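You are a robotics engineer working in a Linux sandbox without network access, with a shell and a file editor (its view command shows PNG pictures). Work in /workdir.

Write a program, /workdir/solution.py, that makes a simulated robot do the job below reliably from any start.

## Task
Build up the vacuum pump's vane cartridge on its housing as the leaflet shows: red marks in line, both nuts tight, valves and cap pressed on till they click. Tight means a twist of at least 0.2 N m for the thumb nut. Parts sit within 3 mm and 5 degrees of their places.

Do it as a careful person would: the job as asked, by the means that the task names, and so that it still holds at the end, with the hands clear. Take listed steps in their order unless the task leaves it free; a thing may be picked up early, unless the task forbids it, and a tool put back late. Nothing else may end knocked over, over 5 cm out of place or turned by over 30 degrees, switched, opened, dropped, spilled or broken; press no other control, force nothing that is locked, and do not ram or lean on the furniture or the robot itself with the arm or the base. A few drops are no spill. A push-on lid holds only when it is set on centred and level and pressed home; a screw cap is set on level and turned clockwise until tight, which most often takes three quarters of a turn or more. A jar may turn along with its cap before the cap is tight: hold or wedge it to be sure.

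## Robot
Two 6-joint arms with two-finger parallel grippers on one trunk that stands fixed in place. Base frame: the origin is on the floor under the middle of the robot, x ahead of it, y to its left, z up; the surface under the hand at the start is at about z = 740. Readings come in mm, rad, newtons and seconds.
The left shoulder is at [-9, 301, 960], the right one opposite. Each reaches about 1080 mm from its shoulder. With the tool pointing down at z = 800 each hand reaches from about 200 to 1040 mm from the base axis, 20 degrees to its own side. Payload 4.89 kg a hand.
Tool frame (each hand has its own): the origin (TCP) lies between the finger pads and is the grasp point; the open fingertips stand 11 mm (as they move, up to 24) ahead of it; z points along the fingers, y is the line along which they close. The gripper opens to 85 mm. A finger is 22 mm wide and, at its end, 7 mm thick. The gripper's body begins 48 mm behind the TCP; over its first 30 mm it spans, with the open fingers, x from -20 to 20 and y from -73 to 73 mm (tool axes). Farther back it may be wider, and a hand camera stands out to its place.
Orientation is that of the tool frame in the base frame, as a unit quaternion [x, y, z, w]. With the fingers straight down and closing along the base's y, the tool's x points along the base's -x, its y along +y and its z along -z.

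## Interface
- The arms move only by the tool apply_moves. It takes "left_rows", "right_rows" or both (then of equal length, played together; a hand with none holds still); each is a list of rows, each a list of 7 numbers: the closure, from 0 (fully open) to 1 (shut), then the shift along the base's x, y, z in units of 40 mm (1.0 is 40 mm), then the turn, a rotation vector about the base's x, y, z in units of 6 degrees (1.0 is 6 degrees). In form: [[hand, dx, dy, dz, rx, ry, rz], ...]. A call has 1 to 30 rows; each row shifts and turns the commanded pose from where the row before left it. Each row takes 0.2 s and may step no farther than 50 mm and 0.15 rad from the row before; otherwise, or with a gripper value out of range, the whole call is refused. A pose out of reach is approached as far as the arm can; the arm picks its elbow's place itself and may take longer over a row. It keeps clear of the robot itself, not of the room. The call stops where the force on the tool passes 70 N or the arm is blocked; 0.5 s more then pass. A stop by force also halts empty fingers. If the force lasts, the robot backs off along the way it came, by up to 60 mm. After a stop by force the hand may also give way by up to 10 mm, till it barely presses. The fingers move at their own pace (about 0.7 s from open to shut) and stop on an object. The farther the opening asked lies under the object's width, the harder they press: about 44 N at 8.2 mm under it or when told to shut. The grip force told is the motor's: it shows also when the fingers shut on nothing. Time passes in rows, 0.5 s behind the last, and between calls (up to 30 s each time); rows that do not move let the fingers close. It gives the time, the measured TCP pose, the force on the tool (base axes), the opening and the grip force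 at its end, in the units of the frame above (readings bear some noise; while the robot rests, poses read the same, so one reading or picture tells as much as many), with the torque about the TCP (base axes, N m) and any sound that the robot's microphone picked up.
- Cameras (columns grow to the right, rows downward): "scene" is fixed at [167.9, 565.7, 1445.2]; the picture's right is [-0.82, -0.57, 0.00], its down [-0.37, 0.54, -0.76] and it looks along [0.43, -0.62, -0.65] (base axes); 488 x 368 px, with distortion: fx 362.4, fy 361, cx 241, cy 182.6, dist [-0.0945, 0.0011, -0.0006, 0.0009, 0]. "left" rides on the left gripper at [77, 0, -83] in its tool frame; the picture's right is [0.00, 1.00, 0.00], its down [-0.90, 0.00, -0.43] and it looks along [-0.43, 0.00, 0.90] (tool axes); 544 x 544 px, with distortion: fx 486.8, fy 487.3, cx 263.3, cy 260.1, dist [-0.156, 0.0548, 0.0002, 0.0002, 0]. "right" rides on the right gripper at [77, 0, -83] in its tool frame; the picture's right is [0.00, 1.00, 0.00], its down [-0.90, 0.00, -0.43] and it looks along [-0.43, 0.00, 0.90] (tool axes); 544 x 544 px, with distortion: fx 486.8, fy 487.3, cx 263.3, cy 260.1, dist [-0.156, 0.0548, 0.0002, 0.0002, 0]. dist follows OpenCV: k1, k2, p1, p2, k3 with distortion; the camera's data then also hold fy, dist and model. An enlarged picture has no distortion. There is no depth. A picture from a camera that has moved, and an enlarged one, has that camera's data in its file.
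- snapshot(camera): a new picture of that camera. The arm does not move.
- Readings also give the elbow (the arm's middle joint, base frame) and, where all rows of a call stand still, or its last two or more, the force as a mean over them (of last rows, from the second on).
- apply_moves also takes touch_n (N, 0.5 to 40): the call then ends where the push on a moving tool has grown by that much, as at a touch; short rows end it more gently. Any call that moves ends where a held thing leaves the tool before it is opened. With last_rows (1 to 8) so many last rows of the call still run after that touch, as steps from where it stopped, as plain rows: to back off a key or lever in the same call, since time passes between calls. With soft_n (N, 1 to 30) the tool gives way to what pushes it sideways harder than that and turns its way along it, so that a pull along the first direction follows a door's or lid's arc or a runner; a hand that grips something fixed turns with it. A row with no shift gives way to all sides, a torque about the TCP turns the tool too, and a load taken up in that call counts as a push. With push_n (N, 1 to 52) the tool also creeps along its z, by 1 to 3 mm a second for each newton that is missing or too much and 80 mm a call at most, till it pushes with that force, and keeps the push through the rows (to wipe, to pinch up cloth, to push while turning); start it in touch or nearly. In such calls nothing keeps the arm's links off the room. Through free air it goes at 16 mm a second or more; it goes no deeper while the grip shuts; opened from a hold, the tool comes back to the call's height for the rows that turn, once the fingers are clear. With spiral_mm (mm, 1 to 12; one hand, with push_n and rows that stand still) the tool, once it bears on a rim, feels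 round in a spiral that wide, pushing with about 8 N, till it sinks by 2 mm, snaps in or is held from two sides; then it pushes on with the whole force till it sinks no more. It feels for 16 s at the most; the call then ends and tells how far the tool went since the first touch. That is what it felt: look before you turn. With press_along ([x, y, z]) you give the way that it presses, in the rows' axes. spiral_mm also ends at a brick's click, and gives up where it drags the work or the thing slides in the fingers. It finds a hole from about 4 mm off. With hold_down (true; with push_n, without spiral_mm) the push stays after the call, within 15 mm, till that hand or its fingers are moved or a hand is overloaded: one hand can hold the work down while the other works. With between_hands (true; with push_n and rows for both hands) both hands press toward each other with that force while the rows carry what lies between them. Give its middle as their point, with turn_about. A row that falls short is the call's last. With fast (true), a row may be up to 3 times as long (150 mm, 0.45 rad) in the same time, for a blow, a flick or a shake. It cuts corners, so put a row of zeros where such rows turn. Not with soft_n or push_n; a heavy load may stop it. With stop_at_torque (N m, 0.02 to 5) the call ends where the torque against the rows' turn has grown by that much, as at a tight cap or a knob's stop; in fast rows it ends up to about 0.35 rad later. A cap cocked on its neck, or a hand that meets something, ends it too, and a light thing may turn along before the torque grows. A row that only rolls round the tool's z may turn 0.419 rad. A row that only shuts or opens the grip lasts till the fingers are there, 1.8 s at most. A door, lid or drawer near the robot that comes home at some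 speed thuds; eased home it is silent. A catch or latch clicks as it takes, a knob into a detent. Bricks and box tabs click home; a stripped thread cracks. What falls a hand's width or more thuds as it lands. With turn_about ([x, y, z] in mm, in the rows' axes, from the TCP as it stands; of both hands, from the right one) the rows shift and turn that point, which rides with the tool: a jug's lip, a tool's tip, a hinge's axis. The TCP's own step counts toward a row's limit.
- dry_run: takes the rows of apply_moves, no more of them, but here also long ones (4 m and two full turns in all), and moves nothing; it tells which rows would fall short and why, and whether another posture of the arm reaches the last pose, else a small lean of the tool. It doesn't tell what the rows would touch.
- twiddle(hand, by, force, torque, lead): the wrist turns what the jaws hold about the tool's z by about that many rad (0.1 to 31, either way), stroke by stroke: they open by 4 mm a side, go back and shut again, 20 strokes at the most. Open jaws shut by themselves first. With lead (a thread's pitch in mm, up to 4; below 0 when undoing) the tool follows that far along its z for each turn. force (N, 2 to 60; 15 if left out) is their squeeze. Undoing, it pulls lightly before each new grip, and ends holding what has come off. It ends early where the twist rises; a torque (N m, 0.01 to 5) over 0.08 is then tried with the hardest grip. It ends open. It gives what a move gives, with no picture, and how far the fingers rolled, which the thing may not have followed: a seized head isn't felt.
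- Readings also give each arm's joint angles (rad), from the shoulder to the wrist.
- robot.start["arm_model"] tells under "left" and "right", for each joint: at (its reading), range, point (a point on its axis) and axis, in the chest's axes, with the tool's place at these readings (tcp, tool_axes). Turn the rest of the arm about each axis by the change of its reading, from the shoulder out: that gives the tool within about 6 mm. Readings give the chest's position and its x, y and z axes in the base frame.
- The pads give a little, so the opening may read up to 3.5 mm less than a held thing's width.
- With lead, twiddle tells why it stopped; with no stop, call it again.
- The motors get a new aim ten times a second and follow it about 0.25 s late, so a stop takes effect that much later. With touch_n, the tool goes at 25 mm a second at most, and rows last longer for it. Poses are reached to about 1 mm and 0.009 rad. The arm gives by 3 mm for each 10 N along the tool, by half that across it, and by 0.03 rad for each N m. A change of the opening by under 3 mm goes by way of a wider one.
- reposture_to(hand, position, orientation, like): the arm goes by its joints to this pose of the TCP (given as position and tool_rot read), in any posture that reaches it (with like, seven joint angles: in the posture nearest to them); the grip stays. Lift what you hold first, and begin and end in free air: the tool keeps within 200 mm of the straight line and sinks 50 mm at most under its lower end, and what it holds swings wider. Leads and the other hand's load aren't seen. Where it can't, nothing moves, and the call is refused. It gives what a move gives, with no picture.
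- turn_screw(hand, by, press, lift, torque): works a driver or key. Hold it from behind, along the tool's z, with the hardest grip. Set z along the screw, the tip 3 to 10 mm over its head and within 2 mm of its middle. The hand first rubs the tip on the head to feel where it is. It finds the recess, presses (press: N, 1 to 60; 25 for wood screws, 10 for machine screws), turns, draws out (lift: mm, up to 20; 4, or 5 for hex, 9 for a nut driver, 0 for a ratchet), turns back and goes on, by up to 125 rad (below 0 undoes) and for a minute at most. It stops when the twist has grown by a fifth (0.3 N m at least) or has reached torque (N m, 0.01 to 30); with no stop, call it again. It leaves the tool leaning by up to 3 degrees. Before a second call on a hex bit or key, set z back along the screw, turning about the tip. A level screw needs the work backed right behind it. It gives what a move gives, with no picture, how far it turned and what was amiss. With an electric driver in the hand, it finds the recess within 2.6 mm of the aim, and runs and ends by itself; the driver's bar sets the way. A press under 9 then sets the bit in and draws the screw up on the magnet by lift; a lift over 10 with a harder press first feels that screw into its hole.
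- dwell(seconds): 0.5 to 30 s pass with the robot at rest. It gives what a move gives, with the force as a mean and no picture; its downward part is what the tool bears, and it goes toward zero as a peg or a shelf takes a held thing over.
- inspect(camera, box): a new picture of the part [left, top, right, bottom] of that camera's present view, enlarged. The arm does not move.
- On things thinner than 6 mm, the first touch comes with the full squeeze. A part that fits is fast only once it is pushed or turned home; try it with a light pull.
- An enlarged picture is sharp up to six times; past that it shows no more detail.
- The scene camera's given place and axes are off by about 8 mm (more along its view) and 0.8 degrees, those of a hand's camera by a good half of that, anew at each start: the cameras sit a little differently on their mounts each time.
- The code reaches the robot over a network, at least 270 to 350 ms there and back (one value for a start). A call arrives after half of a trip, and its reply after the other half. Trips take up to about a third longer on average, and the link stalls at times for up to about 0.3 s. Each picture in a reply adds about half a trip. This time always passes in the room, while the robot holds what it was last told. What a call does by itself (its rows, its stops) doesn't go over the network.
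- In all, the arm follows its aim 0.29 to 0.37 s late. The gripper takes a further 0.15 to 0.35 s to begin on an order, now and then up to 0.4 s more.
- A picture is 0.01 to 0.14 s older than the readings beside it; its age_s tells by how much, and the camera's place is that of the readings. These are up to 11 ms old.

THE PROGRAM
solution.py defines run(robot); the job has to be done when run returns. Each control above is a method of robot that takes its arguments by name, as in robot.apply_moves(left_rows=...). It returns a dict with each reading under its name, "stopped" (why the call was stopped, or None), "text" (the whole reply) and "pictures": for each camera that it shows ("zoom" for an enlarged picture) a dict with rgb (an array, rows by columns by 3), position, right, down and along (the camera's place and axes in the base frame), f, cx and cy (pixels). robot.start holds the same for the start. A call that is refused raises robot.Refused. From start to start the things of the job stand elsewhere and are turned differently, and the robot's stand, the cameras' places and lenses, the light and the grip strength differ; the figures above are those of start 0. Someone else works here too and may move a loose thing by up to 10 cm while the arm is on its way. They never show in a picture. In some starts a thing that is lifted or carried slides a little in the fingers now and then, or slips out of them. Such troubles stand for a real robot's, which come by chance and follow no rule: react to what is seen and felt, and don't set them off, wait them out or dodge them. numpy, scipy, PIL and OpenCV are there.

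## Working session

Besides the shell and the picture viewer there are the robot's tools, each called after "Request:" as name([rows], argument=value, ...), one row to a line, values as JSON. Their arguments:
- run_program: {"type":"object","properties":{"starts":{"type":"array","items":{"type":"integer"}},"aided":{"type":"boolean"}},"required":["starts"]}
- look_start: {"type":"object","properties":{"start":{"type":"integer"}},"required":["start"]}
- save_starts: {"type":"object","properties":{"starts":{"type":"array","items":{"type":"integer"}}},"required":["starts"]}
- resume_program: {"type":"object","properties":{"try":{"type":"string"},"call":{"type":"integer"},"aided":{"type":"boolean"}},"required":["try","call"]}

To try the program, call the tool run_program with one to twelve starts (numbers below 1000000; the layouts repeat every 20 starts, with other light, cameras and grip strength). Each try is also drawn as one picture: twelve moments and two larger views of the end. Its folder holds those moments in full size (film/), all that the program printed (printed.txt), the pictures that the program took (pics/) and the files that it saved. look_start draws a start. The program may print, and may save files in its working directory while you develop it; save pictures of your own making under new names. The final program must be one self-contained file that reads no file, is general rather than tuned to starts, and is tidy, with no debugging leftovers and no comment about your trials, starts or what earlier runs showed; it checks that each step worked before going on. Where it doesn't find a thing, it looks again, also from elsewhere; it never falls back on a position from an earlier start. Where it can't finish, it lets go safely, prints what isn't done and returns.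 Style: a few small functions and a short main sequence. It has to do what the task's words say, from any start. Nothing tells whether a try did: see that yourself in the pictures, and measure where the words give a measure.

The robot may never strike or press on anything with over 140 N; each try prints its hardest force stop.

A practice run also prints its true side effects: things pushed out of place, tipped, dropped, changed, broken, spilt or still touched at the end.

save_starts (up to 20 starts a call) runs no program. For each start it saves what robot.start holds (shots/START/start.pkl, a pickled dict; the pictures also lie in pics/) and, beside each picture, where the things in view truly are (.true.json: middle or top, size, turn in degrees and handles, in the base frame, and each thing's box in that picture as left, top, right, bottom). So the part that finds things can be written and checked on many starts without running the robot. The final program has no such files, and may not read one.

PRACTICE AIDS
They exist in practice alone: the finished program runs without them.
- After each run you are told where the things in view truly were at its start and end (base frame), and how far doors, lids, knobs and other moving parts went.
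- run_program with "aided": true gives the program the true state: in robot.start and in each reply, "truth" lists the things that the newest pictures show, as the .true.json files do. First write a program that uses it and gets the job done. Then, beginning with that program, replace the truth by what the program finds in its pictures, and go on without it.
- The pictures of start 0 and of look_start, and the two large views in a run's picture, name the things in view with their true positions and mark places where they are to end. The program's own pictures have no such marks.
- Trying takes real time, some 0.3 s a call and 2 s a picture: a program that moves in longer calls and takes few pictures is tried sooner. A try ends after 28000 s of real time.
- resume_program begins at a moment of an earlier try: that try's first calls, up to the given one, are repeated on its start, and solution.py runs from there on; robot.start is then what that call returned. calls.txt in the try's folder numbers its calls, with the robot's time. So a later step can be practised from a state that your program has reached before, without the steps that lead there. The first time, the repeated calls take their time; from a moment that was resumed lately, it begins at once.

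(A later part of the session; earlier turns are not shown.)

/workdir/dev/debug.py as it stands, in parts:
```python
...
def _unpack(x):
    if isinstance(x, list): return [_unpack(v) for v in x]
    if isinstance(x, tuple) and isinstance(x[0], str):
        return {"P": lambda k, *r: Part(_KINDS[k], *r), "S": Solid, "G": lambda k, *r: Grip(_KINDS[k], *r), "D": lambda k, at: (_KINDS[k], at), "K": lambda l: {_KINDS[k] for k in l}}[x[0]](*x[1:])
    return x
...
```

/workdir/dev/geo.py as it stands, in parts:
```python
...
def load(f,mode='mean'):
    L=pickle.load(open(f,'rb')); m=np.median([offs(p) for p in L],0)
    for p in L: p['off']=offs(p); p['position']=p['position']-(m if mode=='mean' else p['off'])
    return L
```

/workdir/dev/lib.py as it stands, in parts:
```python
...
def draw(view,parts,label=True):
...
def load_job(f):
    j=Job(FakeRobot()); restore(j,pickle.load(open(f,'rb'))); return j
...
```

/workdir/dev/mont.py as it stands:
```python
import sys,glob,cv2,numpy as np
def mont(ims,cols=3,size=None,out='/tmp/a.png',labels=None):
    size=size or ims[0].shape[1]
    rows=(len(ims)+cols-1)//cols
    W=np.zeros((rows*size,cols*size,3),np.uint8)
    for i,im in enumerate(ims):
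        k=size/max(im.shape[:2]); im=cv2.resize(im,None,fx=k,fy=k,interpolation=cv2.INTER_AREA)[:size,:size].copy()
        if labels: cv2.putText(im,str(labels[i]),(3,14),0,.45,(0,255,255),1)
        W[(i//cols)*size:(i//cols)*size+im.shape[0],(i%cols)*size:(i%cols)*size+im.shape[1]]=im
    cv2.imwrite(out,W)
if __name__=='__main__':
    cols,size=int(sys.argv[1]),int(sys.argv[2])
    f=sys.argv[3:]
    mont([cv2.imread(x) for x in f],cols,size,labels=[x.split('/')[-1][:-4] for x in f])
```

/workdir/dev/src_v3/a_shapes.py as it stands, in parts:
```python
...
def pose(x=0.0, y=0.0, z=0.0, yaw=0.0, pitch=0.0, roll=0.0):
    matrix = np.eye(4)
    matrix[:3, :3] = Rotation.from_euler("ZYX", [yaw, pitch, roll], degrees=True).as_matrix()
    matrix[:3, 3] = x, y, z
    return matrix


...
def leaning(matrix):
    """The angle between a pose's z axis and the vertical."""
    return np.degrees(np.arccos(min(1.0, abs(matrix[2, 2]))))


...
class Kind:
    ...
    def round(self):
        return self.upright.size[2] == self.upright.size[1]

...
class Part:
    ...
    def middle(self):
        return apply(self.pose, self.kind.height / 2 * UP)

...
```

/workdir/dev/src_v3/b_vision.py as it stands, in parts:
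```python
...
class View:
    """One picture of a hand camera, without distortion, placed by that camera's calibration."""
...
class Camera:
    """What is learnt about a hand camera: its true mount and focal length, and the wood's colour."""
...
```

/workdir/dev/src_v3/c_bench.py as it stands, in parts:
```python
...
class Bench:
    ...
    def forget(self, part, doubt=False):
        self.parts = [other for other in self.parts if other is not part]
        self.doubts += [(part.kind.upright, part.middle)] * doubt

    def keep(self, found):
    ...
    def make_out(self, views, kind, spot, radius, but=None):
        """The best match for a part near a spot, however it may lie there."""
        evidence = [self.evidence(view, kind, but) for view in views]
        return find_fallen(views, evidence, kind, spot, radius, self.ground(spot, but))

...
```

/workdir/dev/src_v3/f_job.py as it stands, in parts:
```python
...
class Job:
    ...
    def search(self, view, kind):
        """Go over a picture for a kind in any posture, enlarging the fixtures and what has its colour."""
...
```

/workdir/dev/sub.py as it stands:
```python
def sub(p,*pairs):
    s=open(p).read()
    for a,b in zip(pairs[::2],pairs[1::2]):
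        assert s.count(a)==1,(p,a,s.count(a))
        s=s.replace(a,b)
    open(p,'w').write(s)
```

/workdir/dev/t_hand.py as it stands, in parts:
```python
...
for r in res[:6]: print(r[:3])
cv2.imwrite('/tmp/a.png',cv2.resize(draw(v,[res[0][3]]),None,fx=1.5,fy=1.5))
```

```bash
cd /workdir && python3 - <<'E'
exec(open('dev/sub.py').read())
sub('src/c_bench.py','''        self.doubts += [(part.kind.upright, part.middle)] * doubt
''','''        if doubt:
            self.doubts.append((part.kind.upright, part.middle))
''')
E
grep -n '\] \* \|) \* (\|) \* self\.\|\* bool' src/*.py | grep -v 'np\.\(sin\|cos\)' | cut -c1-190; ls runs/015_*/e*.pkl | wc -l; for d in runs/015_*; do [ -d $d ] && echo $d $(ls $d/e*.pkl | wc -l); done; grep -h "examined\|postures\|colour" runs/015_start69/printed.txt | cut -c1-260 | head -40
```

```text
src/b_vision.py:54:        return local[..., :2] / local[..., 2:] * self.f + self.centre
src/b_vision.py:133:    first, second, crease = (eye @ edges[:, k].T > (edges[:, 0] * edges[:, k]).sum(1) for k in (2, 3, 4))
src/b_vision.py:147:    across = along[:, ::-1] * [-1, 1]
src/b_vision.py:149:    profile = sum(lookup(smoothed(view), (pixels + k * along)[:, None] + across[:, None] * steps[:, None])
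src/b_vision.py:158:    weights = np.clip((peak - 0.1) / 0.3, 0, 1) * peaks[rows, best] * inside
src/b_vision.py:208:    match = (seen[..., 0] * (dy * dy - dx * dx) - seen[..., 1] * 2 * dx * dy) / (dx * dx + dy * dy + 1e-9)
src/b_vision.py:234:    spots = view.on_plane(np.c_[columns, rows] * stride, z + height) - height * UP
src/b_vision.py:283:    face = surround(part, -min(2.0, kind.size[1] * 0.6), kind.height - 0.5)
src/b_vision.py:333:    return fit([view], kind, nudged(guess, shifts[best], yaws[best] * UP), (3, 3, 0, 0, 0, 5 * bool(kind.period)), 1.5 * step)
src/b_vision.py:350:        face = surround(part, -min(2.0, kind.size[1] * 0.6), kind.height - 0.3)
src/b_vision.py:369:    origins = tries[:, :3] * [1, 1, 0] - turns[..., 2] * kind.height / 2
src/b_vision.py:411:    postures = [kind] * (kind is not DOWEL) + FALLEN.get(kind, [])
src/b_vision.py:421:    return replace(part, score=(part.score + 0.25 * unknown - 0.05) * (coloured > 0.35))
src/b_vision.py:463:        housing = nudged(housing, step[7:10], step[10] * UP)
src/b_vision.py:464:        seen = [housing] * len(views)
src/c_bench.py:125:        rays = points + np.linspace(0.02, 1, 40)[:, None, None] * ((tool @ MOUNT)[:3, 3] - points)
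src/c_bench.py:157:        self.keep(found + self.racked_vanes(view) * (TALL_VANE in wanted))
src/c_bench.py:201:            share = area / view.pixels_per_mm(spot) ** 2 / (2 * kind.size[0] * kind.height)
src/d_arm.py:8:STILL = [0.0] * 6
src/d_arm.py:101:                rows += self.rows(start, end, pace) + [STILL] * (not options)
src/d_arm.py:139:        half = np.clip(lens["f"] * radius / local[2], 46, 270)
src/d_arm.py:140:        middle = flat * (1 + lens["dist"][0] * flat @ flat) * lens["f"] + [lens["cx"], lens["cy"]]
src/e_plan.py:107:    width = 2 * (a if yaw % 180 == 90 else b) * (bite > 0)
src/e_plan.py:191:    level = pose(*apply(part.pose, part.size[3] * UP) - part.size[3] * UP, heading(part.pose))
src/e_plan.py:193:    paths = border + shifts[:, None, None] * np.linspace(0, 1, 7)[:, None, None]
src/f_job.py:167:        for spot in bench.clues(view, kind) * self.lacks(kind):
src/f_job.py:174:                bench.keep(bench.racked_pins(close) * (kind is DOWEL))
src/f_job.py:207:        return [Step(kind, x, y, -HOUSING_HEIGHT, (), period=180 * bool(kind.righted), gap=12)
src/f_job.py:214:            ways.insert(0, (partial(turning_grips, kind), [step] * (step.kind is DOWEL) + self.asides(kind.righted, part)))
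src/f_job.py:365:                arm.wiggle(goal[:2, 3], radius, twist * bool(step.kind.period))
116
runs/015_start60 10
runs/015_start61 9
runs/015_start63 10
runs/015_start65 10
runs/015_start68 9
runs/015_start69 10
runs/015_start70 10
runs/015_start71 9
runs/015_start73 10
runs/015_start76 9
runs/015_start77 10
runs/015_start78 10
c68 156s postures [(-4, 0.35, 29), (62, 0.62, 0), (-41, 0.24, 0)] 
c68 156s colour [0.04, 1.0, 0.0] 1.00 
c68 156s examined thumb nut [ 899.22 -368.19  747.34] 8 24.90 [ 902.66 -368.36  752.29] 0 0.82 [e68] T:[([903.0, -369.0, 752.0], 90)]
c89 200s postures [(11, 0.42, 51), (49, 0.69, 15), (37, 0.59, 55)] 
c89 200s colour [0.0, 0.53, 0.0] 0.53 
c89 200s examined tall vane [ 741.83 -216.42  759.84] 11.12 3.90 [ 740.92 -215.08  759.94] 15 0.77 [e89] T:[([728.0, -205.0, 764.0], 0), ([741.0, -215.0, 759.0], 90)]
c110 246s postures [(12, 0.4, 0), (58, 0.65, 0), (-14, 0.26, 0)] 
c110 246s colour [1.0, 1.0, 1.0] 1.00 
c110 246s examined exhaust valve [800.73  42.97 745.84] 8 14 [799.92  42.99 746.84] 0 0.85 [e110] T:[]
c134 300s postures [(28, 0.62, 46), (42, 0.7, 0), (26, 0.58, 58)] 
c134 300s colour [0.96, 1.0, 0.62] 0.00 
c134 300s examined short vane [680.18 -17.47 753.79] 8 3.90 [680.07 -17.9  753.79] 0 0.65 [e134] T:[([510.0, -438.0, 748.0], 0), ([681.0, -18.0, 754.0], 90)]
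c153 343s postures [(114, 0.98, 0), (1, 0.32, 0), (86, 0.63, 0)] 
c153 343s colour [1.0, 1.0, 1.0] 1.00 
c153 343s examined exhaust valve [ 625.89 -167.63  745.84] 8 12 [ 626.22 -167.52  745.84] 0 1.18 [e153] T:[]
c174 386s postures [(75, 0.72, 18)] 
c174 386s colour [1.0, 0.96, 0.76] 0.46 
c174 386s examined dowel pin [ 792.56 -147.9   744.84] 29.00 5.00 [ 784.36 -168.1   754.33] 18 0.78 [e174] T:[([784.0, -168.0, 754.0], 107), ([764.0, -296.0, 794.0], 0)]
c192 429s postures [(103, 0.91, 0), (22, 0.46, 48), (77, 0.59, 0)] 
c192 429s colour [1.0, 0.96, 0.88] 1.00 
c192 429s examined bearing cap [ 804.49 -173.9   745.84] 8 12 [ 805.08 -173.45  745.84] 0 1.11 [e192] T:[]
c227 513s postures [(26, 0.57, 43), (82, 0.91, 0), (45, 0.67, 57)] 
c227 513s colour [1.0, 1.0, 1.0] 1.00 
c227 513s examined tall vane [ 697.11 -144.35  751.64] 8 3.90 [ 698.87 -138.53  741.79] 0 1.11 [e227] T:[([699.0, -139.0, 742.0], 90), ([741.0, -216.0, 759.0], 90)]
c251 571s postures [(42, 0.75, 0), (15, 0.57, 48), (61, 0.9, 0)] 
c251 571s colour [0.92, 1.0, 1.0] 1.00 
c251 571s examined short vane [ 292.4  -312.77  747.64] 8 12.50 [ 292.43 -311.47  746.09] 0 1.10 [e251] T:[([293.0, -312.0, 746.0], 90), ([681.0, -18.0, 754.0], 90)]
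c273 614s postures [(2, 0.37, 0)] 
c273 614s colour [0.92, 0.92, 0.91] 0.00 
c273 614s examined dowel pin [ 863.91 -318.7   744.84] 29.00 5.00 [ 879.69 -289.99  742.34] 0 0.32 [e273] T:[([792.0, -170.0, 742.0], 90), ([776.0, -299.0, 815.0], 18)]
```

```bash
cd /workdir && export OMP_NUM_THREADS=1 OPENBLAS_NUM_THREADS=1 && cat > dev/t_exam.py <<'E'
exec(open('/workdir/dev/lib.py').read())
import re as _re
def load_exam(f):
    e=pickle.load(open(f,'rb')); d=f.rsplit('/',1)[0]
    j=load_job(sorted(glob.glob(d+'/state_*.pkl'))[0])
    vars(j.bench).update({k:_unpack(v) for k,v in e['bench'].items()})
    part=j.bench.parts[e['index']] if e['index'] is not None else _unpack(e['part'])
    views=[]
    for pic,err,sc,off,wood in e['views']:
        c=Camera(); c.error,c.scale,c.offset,c.wood=err,sc,off,wood; views.append(View(pic,c))
    return j,part,e['radius'],_unpack(e['seen']),e['truth'],views
def near_truth(truth,p):
    ts=[t for t in truth or [] if np.linalg.norm(np.array(t['centre'])-p)<30 and not any(w in t['name'] for w in ('rack','housing','leaflet','pump'))]
    return sorted(ts,key=lambda t:np.linalg.norm(np.array(t['centre'])-p))
if __name__=='__main__':
  for f in sorted(glob.glob('/workdir/runs/'+sys.argv[1]+'/e*.pkl')):
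    if len(sys.argv)>2 and not _re.search(sys.argv[2],f): continue
    j,part,radius,seen,truth,views=load_exam(f)
    if 'redo' in sys.argv: seen=j.bench.make_out(views,part.kind.upright,part.middle,radius,part)
    ts=near_truth(truth,seen.middle); t=ts[0] if ts else None
    body=seen.body; tilt=np.degrees(np.arccos(np.clip(body.pose[2,2],-1,1)))
    print(f.split('/')[-2][-2:],f[-8:-4],f'{part.kind.name[:10]:10}',len(views),f'{seen.score:.2f} h{seen.kind.height:4.1f} lean{leaning(seen.pose):3.0f} axis{tilt:4.0f}',seen.middle.round(),'|',t and (t['name'][:12],t.get('tilt'),(seen.middle-t['centre']).round(1)),flush=True)
E
python3 dev/t_exam.py '015_*'
```

```text
60 0068 dowel pin  3 0.88 h 5.0 lean 19 axis  71 [ 699. -274.  755.] | ('dowel pin', 109, array([-0. ,  0.1,  0.2]))
60 0088 thumb nut  3 0.84 h24.9 lean  0 axis  90 [ 699. -352.  752.] | None
60 0109 short vane 3 1.08 h 3.9 lean  0 axis  90 [647.   1. 742.] | ('short vane', 90, array([ 0.3, -0.4, -0.4]))
60 0131 tall vane  3 1.11 h 3.9 lean  0 axis  90 [ 701. -150.  742.] | ('tall vane', 90, array([-0.5, -0.8, -0.4]))
60 0152 exhaust va 3 1.18 h12.0 lean  0 axis   0 [ 512. -146.  746.] | None
60 0169 tall vane  3 1.08 h 3.9 lean  0 axis  90 [ 701. -149.  742.] | ('tall vane', 90, array([-0.7, -0.4, -0.4]))
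60 0190 short vane 3 1.07 h 3.9 lean  0 axis  90 [648.   1. 742.] | ('short vane', 90, array([ 0.6,  0.1, -0.4]))
60 0212 dowel pin  3 0.95 h 5.0 lean  3 axis  93 [ 725. -348.  745.] | ('dowel pin', 93, array([ 0.1, -0.4, -0.1]))
60 0231 exhaust va 3 1.11 h12.0 lean  0 axis 180 [ 526. -279.  746.] | None
60 0250 bearing ca 3 1.12 h12.0 lean  0 axis   0 [ 638. -268.  746.] | None
61 0070 exhaust va 3 1.19 h12.0 lean  0 axis   0 [638.   6. 746.] | None
61 0089 thumb nut  3 0.98 h15.0 lean  0 axis 180 [ 662. -276.  748.] | ('thumb nut', 180, array([ 0.1, -0.2,  0.6]))
61 0115 dowel pin  3 0.37 h 5.0 lean  0 axis  90 [ 777. -227.  759.] | ('dowel pin', 125, array([-15.7,  10.9,  -6.4]))
61 0152 dowel pin  3 0.83 h 5.0 lean  5 axis  85 [ 744. -164.  758.] | ('dowel pin', 95, array([ 0.1, -0.4, -0.4]))
61 0172 tall vane  3 1.02 h 3.9 lean  0 axis  90 [ 728. -155.  742.] | ('tall vane', 90, array([-0.4, -0.5,  0.1]))
61 0193 short vane 3 1.06 h 3.9 lean  0 axis  90 [ 653. -223.  742.] | ('short vane', 90, array([-0.1, -0.4,  0.1]))
61 0212 bearing ca 3 1.10 h12.0 lean  0 axis   0 [567.   7. 746.] | None
61 0231 short vane 3 1.09 h 3.9 lean  0 axis  90 [ 653. -223.  742.] | ('short vane', 90, array([ 0.2, -0.5,  0.1]))
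61 0250 exhaust va 3 1.13 h12.0 lean  0 axis 180 [521.  78. 746.] | ('shaft seal', 0, array([10.9, 26.8,  2.1]))
63 0068 dowel pin  3 0.96 h 5.0 lean  0 axis  90 [ 667. -214.  742.] | ('dowel pin', 90, array([-0.4,  0.7, -0.1]))
63 0087 bearing ca 3 1.09 h12.0 lean  0 axis 180 [663.  17. 745.] | None
63 0109 short vane 3 0.56 h 3.9 lean  0 axis  90 [611.  31. 751.] | ('short vane', 90, array([-0.3, -0.3,  9.3]))
63 0129 exhaust va 3 1.19 h12.0 lean  0 axis   0 [ 375. -205.  745.] | None
63 0148 thumb nut  3 0.72 h15.0 lean 12 axis  12 [ 635. -193.  747.] | ('thumb nut', 0, array([-0.7, -2. ,  0.1]))
63 0169 dowel pin  3 0.93 h 5.0 lean  0 axis  90 [ 667. -214.  742.] | ('dowel pin', 90, array([-0.2,  0.7, -0.1]))
63 0191 short vane 3 1.07 h15.6 lean  0 axis   0 [ 617. -381.  747.] | ('short vane', 0, array([ 0.1, -0. , -0.8]))
63 0211 exhaust va 3 1.18 h12.0 lean  0 axis   0 [779. -82. 745.] | ('exhaust valv', 0, array([-0.5,  0.3, -0.6]))
63 0335 tall vane  3 1.02 h 3.9 lean  0 axis  90 [ 715. -177.  741.] | ('tall vane', 90, array([-0.2,  0.2, -0.7]))
63 0361 tall vane  3 1.01 h 3.9 lean  0 axis  90 [ 715. -177.  741.] | ('tall vane', 90, array([-0.2,  0.2, -0.7]))
65 0067 short vane 3 1.04 h15.6 lean  0 axis   0 [ 612. -453.  747.] | ('short vane', 180, array([ 0. ,  0.3, -0.5]))
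65 0087 dowel pin  3 0.55 h 5.0 lean  4 axis  86 [ 834. -237.  747.] | None
65 0102 exhaust va 3 1.18 h12.0 lean  0 axis   0 [ 611. -318.  746.] | ('exhaust valv', 0, array([ 0.1, -0.3, -0.3]))
65 0124 short vane 3 1.07 h 3.9 lean  0 axis  90 [ 490. -389.  742.] | ('short vane', 90, array([ 0. , -0.5, -0.4]))
65 0145 exhaust va 3 1.14 h12.0 lean  0 axis 180 [ 510. -425.  746.] | None
65 0164 thumb nut  3 0.99 h15.0 lean  0 axis   0 [ 827. -314.  747.] | None
65 0185 dowel pin  3 1.01 h 5.0 lean  0 axis  90 [ 686. -174.  742.] | ('dowel pin', 90, array([0. , 0.1, 0.2]))
65 0206 tall vane  3 0.96 h 3.9 lean  0 axis  90 [ 740. -223.  758.] | ('tall vane', 90, array([ 0.2, -0.6, -1.4]))
65 0225 bearing ca 3 1.14 h12.0 lean  0 axis   0 [ 638. -362.  746.] | None
65 0247 tall vane  3 1.05 h 3.9 lean  0 axis  90 [ 740. -223.  758.] | ('tall vane', 90, array([-0. , -0.6, -1.4]))
68 0063 exhaust va 3 1.18 h12.0 lean  0 axis   0 [ 702. -420.  746.] | ('exhaust valv', 0, array([-0.2,  0.1, -0.1]))
68 0083 dowel pin  3 0.97 h 5.0 lean  0 axis  90 [ 710. -151.  742.] | ('dowel pin', 90, array([0.3, 0.4, 0.4]))
68 0102 bearing ca 3 1.12 h12.0 lean  0 axis   0 [652. -52. 746.] | None
68 0140 tall vane  3 0.94 h12.5 lean 63 axis  79 [ 757. -162.  747.] | ('tall vane', 79, array([-0.3,  0.8,  1.7]))
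68 0160 exhaust va 3 0.92 h14.0 lean  0 axis  90 [659. -92. 747.] | None
68 0180 short vane 3 1.00 h15.6 lean  0 axis   0 [ 591. -133.  748.] | ('short vane', 0, array([ 0.5,  0.3, -0.3]))
68 0189 short vane 3 1.04 h15.6 lean  0 axis   0 [ 591. -133.  748.] | ('short vane', 0, array([ 0.4,  0.1, -0.3]))
68 0209 thumb nut  3 0.95 h15.0 lean  0 axis   0 [781. -74. 747.] | ('thumb nut', 0, array([-0.3,  0.1,  0.4]))
68 0232 dowel pin  3 0.92 h 5.0 lean  0 axis  90 [ 710. -151.  742.] | ('dowel pin', 90, array([0.1, 0.4, 0.4]))
69 0068 thumb nut  3 0.82 h24.9 lean  0 axis  90 [ 903. -368.  752.] | ('thumb nut', 90, array([-0.3,  0.6,  0.3]))
69 0089 tall vane  3 0.77 h 3.9 lean 15 axis  87 [ 741. -215.  760.] | ('tall vane', 90, array([-0.1, -0.1,  0.9]))
69 0110 exhaust va 3 0.85 h14.0 lean  0 axis  90 [800.  43. 747.] | None
69 0134 short vane 3 0.65 h 3.9 lean  0 axis  90 [680. -18. 754.] | ('short vane', 90, array([-0.9,  0.1, -0.2]))
69 0153 exhaust va 3 1.18 h12.0 lean  0 axis   0 [ 626. -168.  746.] | None
69 0174 dowel pin  3 0.78 h 5.0 lean 18 axis 108 [ 784. -168.  754.] | ('dowel pin', 107, array([ 0.4, -0.1,  0.3]))
69 0192 bearing ca 3 1.11 h12.0 lean  0 axis   0 [ 805. -173.  746.] | ('dowel pin', 90, array([13.1, -3.5,  3.8]))
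69 0227 tall vane  3 1.11 h 3.9 lean  0 axis  90 [ 699. -139.  742.] | ('tall vane', 90, array([-0.1,  0.5, -0.2]))
69 0251 short vane 3 1.10 h12.5 lean  0 axis  90 [ 292. -311.  746.] | ('short vane', 90, array([-0.6,  0.5,  0.1]))
69 0273 dowel pin  3 0.32 h 5.0 lean  0 axis  90 [ 880. -290.  742.] | None
70 0067 bearing ca 3 1.08 h12.0 lean  0 axis 180 [ 632. -293.  746.] | None
70 0088 short vane 3 0.74 h 3.9 lean  9 axis  95 [ 397. -252.  748.] | ('short vane', 90, array([-2.9, -0.4,  6. ]))
70 0108 dowel pin  3 0.89 h 5.0 lean  0 axis  90 [ 808. -176.  742.] | ('dowel pin', 90, array([-0.4,  0.4,  0.1]))
70 0129 tall vane  3 0.89 h23.6 lean  0 axis   0 [ 728. -190.  767.] | ('tall vane', 0, array([ 0.6, -0.4, -1.6]))
70 0150 dowel pin  3 0.90 h 5.0 lean  0 axis  90 [ 808. -176.  742.] | ('dowel pin', 90, array([-0.4,  0.5,  0.1]))
70 0185 tall vane  3 1.11 h 3.9 lean  0 axis  90 [ 658. -201.  742.] | ('tall vane', 90, array([ 0. ,  0.3, -0.4]))
70 0204 exhaust va 3 1.18 h12.0 lean  0 axis   0 [ 660. -128.  746.] | None
70 0219 exhaust va 3 1.06 h12.0 lean  0 axis   0 [ 918. -377.  746.] | ('exhaust valv', 0, array([ 0.1, -0.5, -0.4]))
70 0239 short vane 3 1.03 h15.6 lean  0 axis   0 [ 584. -325.  747.] | ('short vane', 0, array([ 0. , -0.1, -0.6]))
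70 0259 thumb nut  3 0.76 h15.0 lean 16 axis  16 [ 507. -385.  746.] | ('thumb nut', 0, array([ 0.6, -2. , -1.4]))
71 0068 thumb nut  3 0.92 h15.0 lean 25 axis  25 [ 524. -443.  749.] | ('shaft seal', 0, array([-18.2,   8.1,   5.1]))
71 0087 exhaust va 3 0.88 h14.0 lean  0 axis  90 [ 713. -201.  746.] | ('exhaust valv', 90, array([ 0.5,  0.2, -0.9]))
71 0107 dowel pin  3 0.31 h 5.0 lean  0 axis  90 [ 777. -318.  758.] | None
71 0129 tall vane  3 1.01 h12.5 lean  0 axis  90 [ 718. -269.  761.] | ('tall vane', 90, array([-0.2,  0.1, -1.6]))
71 0159 bearing ca 3 1.05 h12.0 lean  0 axis 180 [ 635. -405.  745.] | None
71 0182 exhaust va 3 0.58 h12.0 lean 12 axis  12 [ 712. -202.  745.] | ('exhaust valv', 90, array([ 0.3, -0.5, -1.7]))
71 0203 tall vane  3 0.97 h12.5 lean  0 axis  90 [ 718. -269.  761.] | ('tall vane', 90, array([-0.2, -0.1, -1.6]))
71 0223 short vane 3 0.99 h15.6 lean  0 axis   0 [643. -41. 747.] | ('short vane', 0, array([-0.4, -0.4, -1.1]))
71 0244 dowel pin  3 0.93 h 5.0 lean  0 axis  90 [ 687. -218.  742.] | ('dowel pin', 90, array([-0. , -0.2, -0.4]))
73 0069 short vane 3 1.01 h15.6 lean  0 axis   0 [700.  13. 748.] | ('short vane', 0, array([ 0.1, -0.1, -0.4]))
73 0093 short vane 3 0.62 h 3.9 lean  0 axis  90 [ 476. -449.  752.] | ('short vane', 90, array([-2.6,  1. ,  9.8]))
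73 0113 bearing ca 3 1.02 h24.3 lean  0 axis  90 [ 808. -409.  752.] | None
73 0138 tall vane  3 1.04 h 3.9 lean  0 axis  90 [ 753. -196.  758.] | ('tall vane', 90, array([-0.4,  0.1, -1.2]))
73 0163 tall vane  3 1.12 h 3.9 lean  0 axis  90 [ 733. -216.  758.] | ('tall vane', 90, array([ 0.2, -0.3, -1.2]))
73 0186 exhaust va 3 1.19 h12.0 lean  0 axis   0 [ 534. -131.  746.] | ('exhaust valv', 0, array([ 0.1, -0.4, -0.2]))
73 0206 dowel pin  3 0.79 h 5.0 lean 20 axis  70 [ 748. -175.  756.] | ('dowel pin', 109, array([ 0.3, -0.1, -0.3]))
73 0227 exhaust va 3 1.12 h12.0 lean  0 axis 180 [ 688. -456.  746.] | None
73 0246 thumb nut  3 0.99 h15.0 lean  0 axis   0 [ 641. -373.  747.] | ('thumb nut', 0, array([-0.7, -0.1,  0.3]))
73 0266 dowel pin  3 0.67 h 5.0 lean  0 axis  90 [ 741. -305.  758.] | ('dowel pin', 90, array([-0.3,  0.2, -0.7]))
76 0082 dowel pin  3 0.86 h 5.0 lean  0 axis  90 [ 911. -239.  742.] | ('dowel pin', 90, array([ 0.5, -0.6, -0.1]))
76 0101 exhaust va 3 1.11 h14.0 lean  0 axis  90 [ 870. -397.  746.] | None
76 0121 tall vane  3 1.11 h 3.9 lean  0 axis  90 [ 778. -264.  741.] | ('tall vane', 90, array([ 0.8,  0.5, -0.7]))
76 0144 short vane 3 1.04 h 3.9 lean  0 axis  90 [ 892. -135.  741.] | ('short vane', 90, array([ 0. , -0.4, -0.7]))
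76 0163 thumb nut  3 0.96 h15.0 lean  0 axis   0 [645.  44. 747.] | ('thumb nut', 0, array([ 0.4, -0.2, -0.1]))
76 0180 tall vane  3 1.04 h 3.9 lean 13 axis  89 [ 778. -264.  742.] | ('tall vane', 90, array([0.6, 0.6, 0.3]))
76 0200 bearing ca 3 1.09 h12.0 lean  0 axis   0 [ 541. -285.  745.] | None
76 0222 dowel pin  3 0.83 h 5.0 lean  0 axis  90 [ 855. -153.  742.] | ('dowel pin', 90, array([ 0.3,  0.1, -0.1]))
76 0246 short vane 3 1.04 h 3.9 lean  0 axis  90 [ 893. -135.  741.] | ('short vane', 90, array([ 0.5, -0.4, -0.7]))
77 0074 exhaust va 3 1.19 h12.0 lean  0 axis   0 [798. -10. 746.] | None
77 0094 thumb nut  3 0.78 h15.0 lean 12 axis  12 [ 649. -440.  746.] | None
77 0114 bearing ca 3 1.14 h12.0 lean  0 axis   0 [466.  -5. 746.] | None
77 0135 exhaust va 3 1.19 h12.0 lean  0 axis   0 [511. -81. 746.] | None
77 0159 short vane 3 0.93 h 3.9 lean  0 axis  90 [ 718. -152.  742.] | ('short vane', 90, array([-0.2,  0.4,  0.1]))
77 0193 tall vane  3 0.98 h12.5 lean  0 axis  90 [ 755. -502.  746.] | ('tall vane', 90, array([-0.3,  0.4,  0.4]))
77 0214 dowel pin  3 0.00 h 5.0 lean  5 axis  95 [ 713. -127.  746.] | ('short vane', 90, array([-4.6, 25. ,  3.7]))
77 0263 tall vane  3 0.98 h12.5 lean  0 axis  90 [ 755. -502.  746.] | ('tall vane', 90, array([-0.2,  0.5,  0.4]))
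77 0283 short vane 3 1.01 h15.6 lean  0 axis   0 [ 624. -213.  748.] | ('short vane', 0, array([ 0. , -0.1, -0. ]))
77 0304 dowel pin  3 0.72 h 5.0 lean 17 axis 107 [ 741. -140.  754.] | ('dowel pin', 77, array([-0.1, -1.8,  2.7]))
78 0070 tall vane  3 0.75 h23.6 lean  0 axis   0 [ 726. -245.  767.] | ('tall vane', 0, array([-0.6,  0. , -2.2]))
78 0090 bearing ca 3 1.09 h12.0 lean  0 axis 180 [814. -45. 745.] | None
78 0112 tall vane  3 1.06 h 3.9 lean  0 axis  90 [ 730. -273.  757.] | ('tall vane', 90, array([ 0.4,  0. , -2.1]))
78 0132 dowel pin  3 0.74 h 5.0 lean  0 axis  90 [ 812. -229.  741.] | ('dowel pin', 90, array([ 0.4,  0.6, -0.5]))
78 0154 exhaust va 3 1.17 h12.0 lean  0 axis   0 [ 693. -271.  745.] | None
78 0178 short vane 3 0.99 h 3.9 lean  0 axis  90 [ 603. -196.  741.] | ('short vane', 90, array([-0.3,  0.7, -1.1]))
78 0193 short vane 3 1.01 h 3.9 lean  0 axis  90 [ 603. -197.  741.] | ('short vane', 90, array([-0.1,  0.5, -1.1]))
78 0213 exhaust va 3 1.10 h12.0 lean  0 axis 180 [ 668. -204.  745.] | None
78 0236 dowel pin  3 0.77 h 5.0 lean  0 axis  90 [ 609. -323.  741.] | ('dowel pin', 90, array([-0.6, -0.3, -0.5]))
78 0255 thumb nut  3 0.74 h15.0 lean 13 axis  13 [ 429. -231.  745.] | ('thumb nut', 0, array([-0.4, -1.6, -1.7]))
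```

```bash
cd /workdir && export OMP_NUM_THREADS=1 OPENBLAS_NUM_THREADS=1 && cat > dev/t_exshow.py <<'E'
import sys
src=open('/workdir/dev/t_exam.py').read().split("if __name__")[0]; exec(src)
ims=[]
for c in sys.argv[1:]:
    if c=='redo': continue
    r,s,n=c.split(':'); f=f'/workdir/runs/{r}_start{s}/e{int(n):04d}.pkl'
    j,part,radius,seen,truth,views=load_exam(f)
    if 'redo' in sys.argv: seen=j.bench.make_out(views,part.kind.upright,part.middle,radius,part)
    print(c,part.middle,radius,seen.middle,seen.score,[(p.kind.name,p.kind.height,p.middle.round(),round(float(p.score),2),p is part) for p in j.bench.parts if np.linalg.norm(p.middle-seen.middle)<40])
    ims+=[cv2.resize(draw(v,[replace(seen,kind=replace(seen.kind,edges=seen.kind.all_round))]),(400,400),interpolation=cv2.INTER_AREA) for v in views]
while len(ims)%3: ims.append(ims[0]*0)
cols=6 if len(ims)>9 and len(ims)%6==0 else 3
cv2.imwrite('/tmp/a.png',np.vstack([np.hstack(ims[i:i+cols]) for i in range(0,len(ims),cols)]))
E
python3 dev/t_exshow.py 015:63:109 015:70:88 015:73:93
```

```text
015:63:109 [609.28  31.44 744.38] 11.125 [610.69  30.69 751.33] 0.5589427050428035 [('spacer collar', 10, array([608.,  31., 744.]), 0.43, False)]
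015:70:88 [ 399.33 -253.13  744.63] 11.125 [ 397.06 -252.42  747.97] 0.7361951841476267 [('spacer collar', 10, array([ 398., -252.,  745.]), 0.47, False)]
015:73:93 [ 477.01 -449.64  744.82] 11.125 [ 476.43 -448.97  751.77] 0.6199359294468935 [('spacer collar', 10, array([ 476., -449.,  745.]), 0.43, False)]
```

View /tmp/a.png

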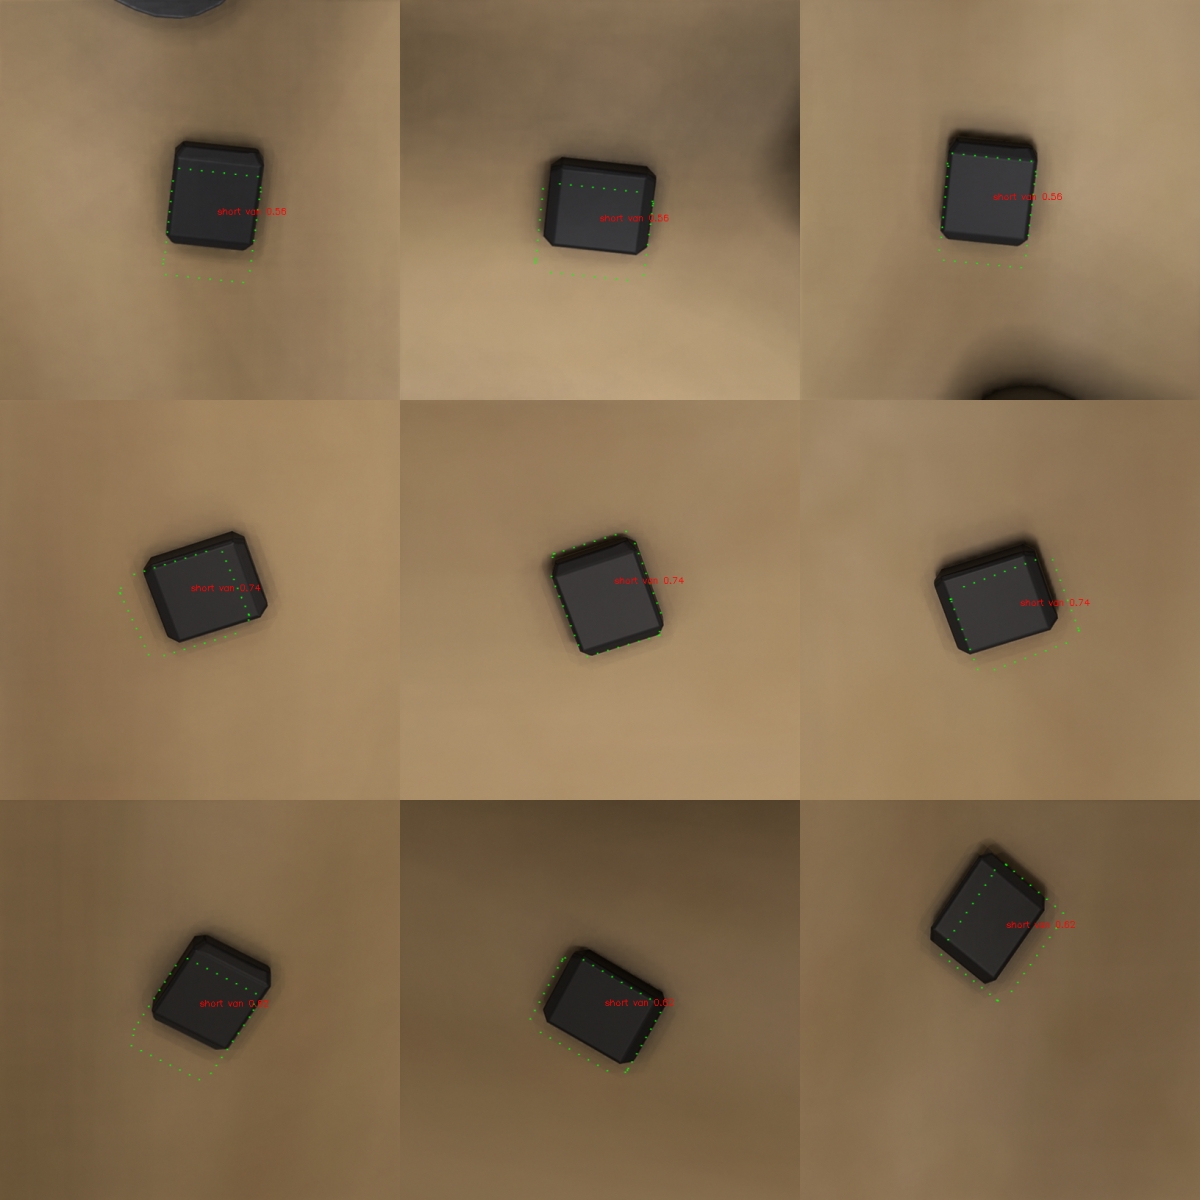

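```bash
cd /workdir && export OMP_NUM_THREADS=1 OPENBLAS_NUM_THREADS=1 && python3 dev/t_exshow.py 015:63:148 015:71:68 015:61:115 015:65:87 015:71:107 015:77:214
```

```text
015:63:148 [ 635.44 -191.02  746.88] 8 [ 635.35 -193.05  747.15] 0.7207345273675891 [('thumb nut', 15, array([ 635., -191.,  747.]), 0.75, True)]
015:71:68 [ 521.48 -440.73  744.15] 14.225 [ 523.79 -442.95  749.05] 0.9240293074802833 [('shaft seal', 8, array([ 538., -450.,  743.]), 0.68, False)]
015:61:115 [ 794.8  -226.21  745.12] 29.0 [ 777.31 -227.1   758.62] 0.36534313544563174 []
015:65:87 [ 802.81 -240.95  744.65] 29.0 [ 834.4  -237.01  747.01] 0.5507262127181694 []
015:71:107 [ 802.28 -284.45  744.15] 29.0 [ 777.49 -318.44  757.65] 0.30727660933824286 []
015:77:214 [ 716.94 -152.32  745.19] 29.0 [ 713.41 -126.97  745.7 ] 0.0 []
```

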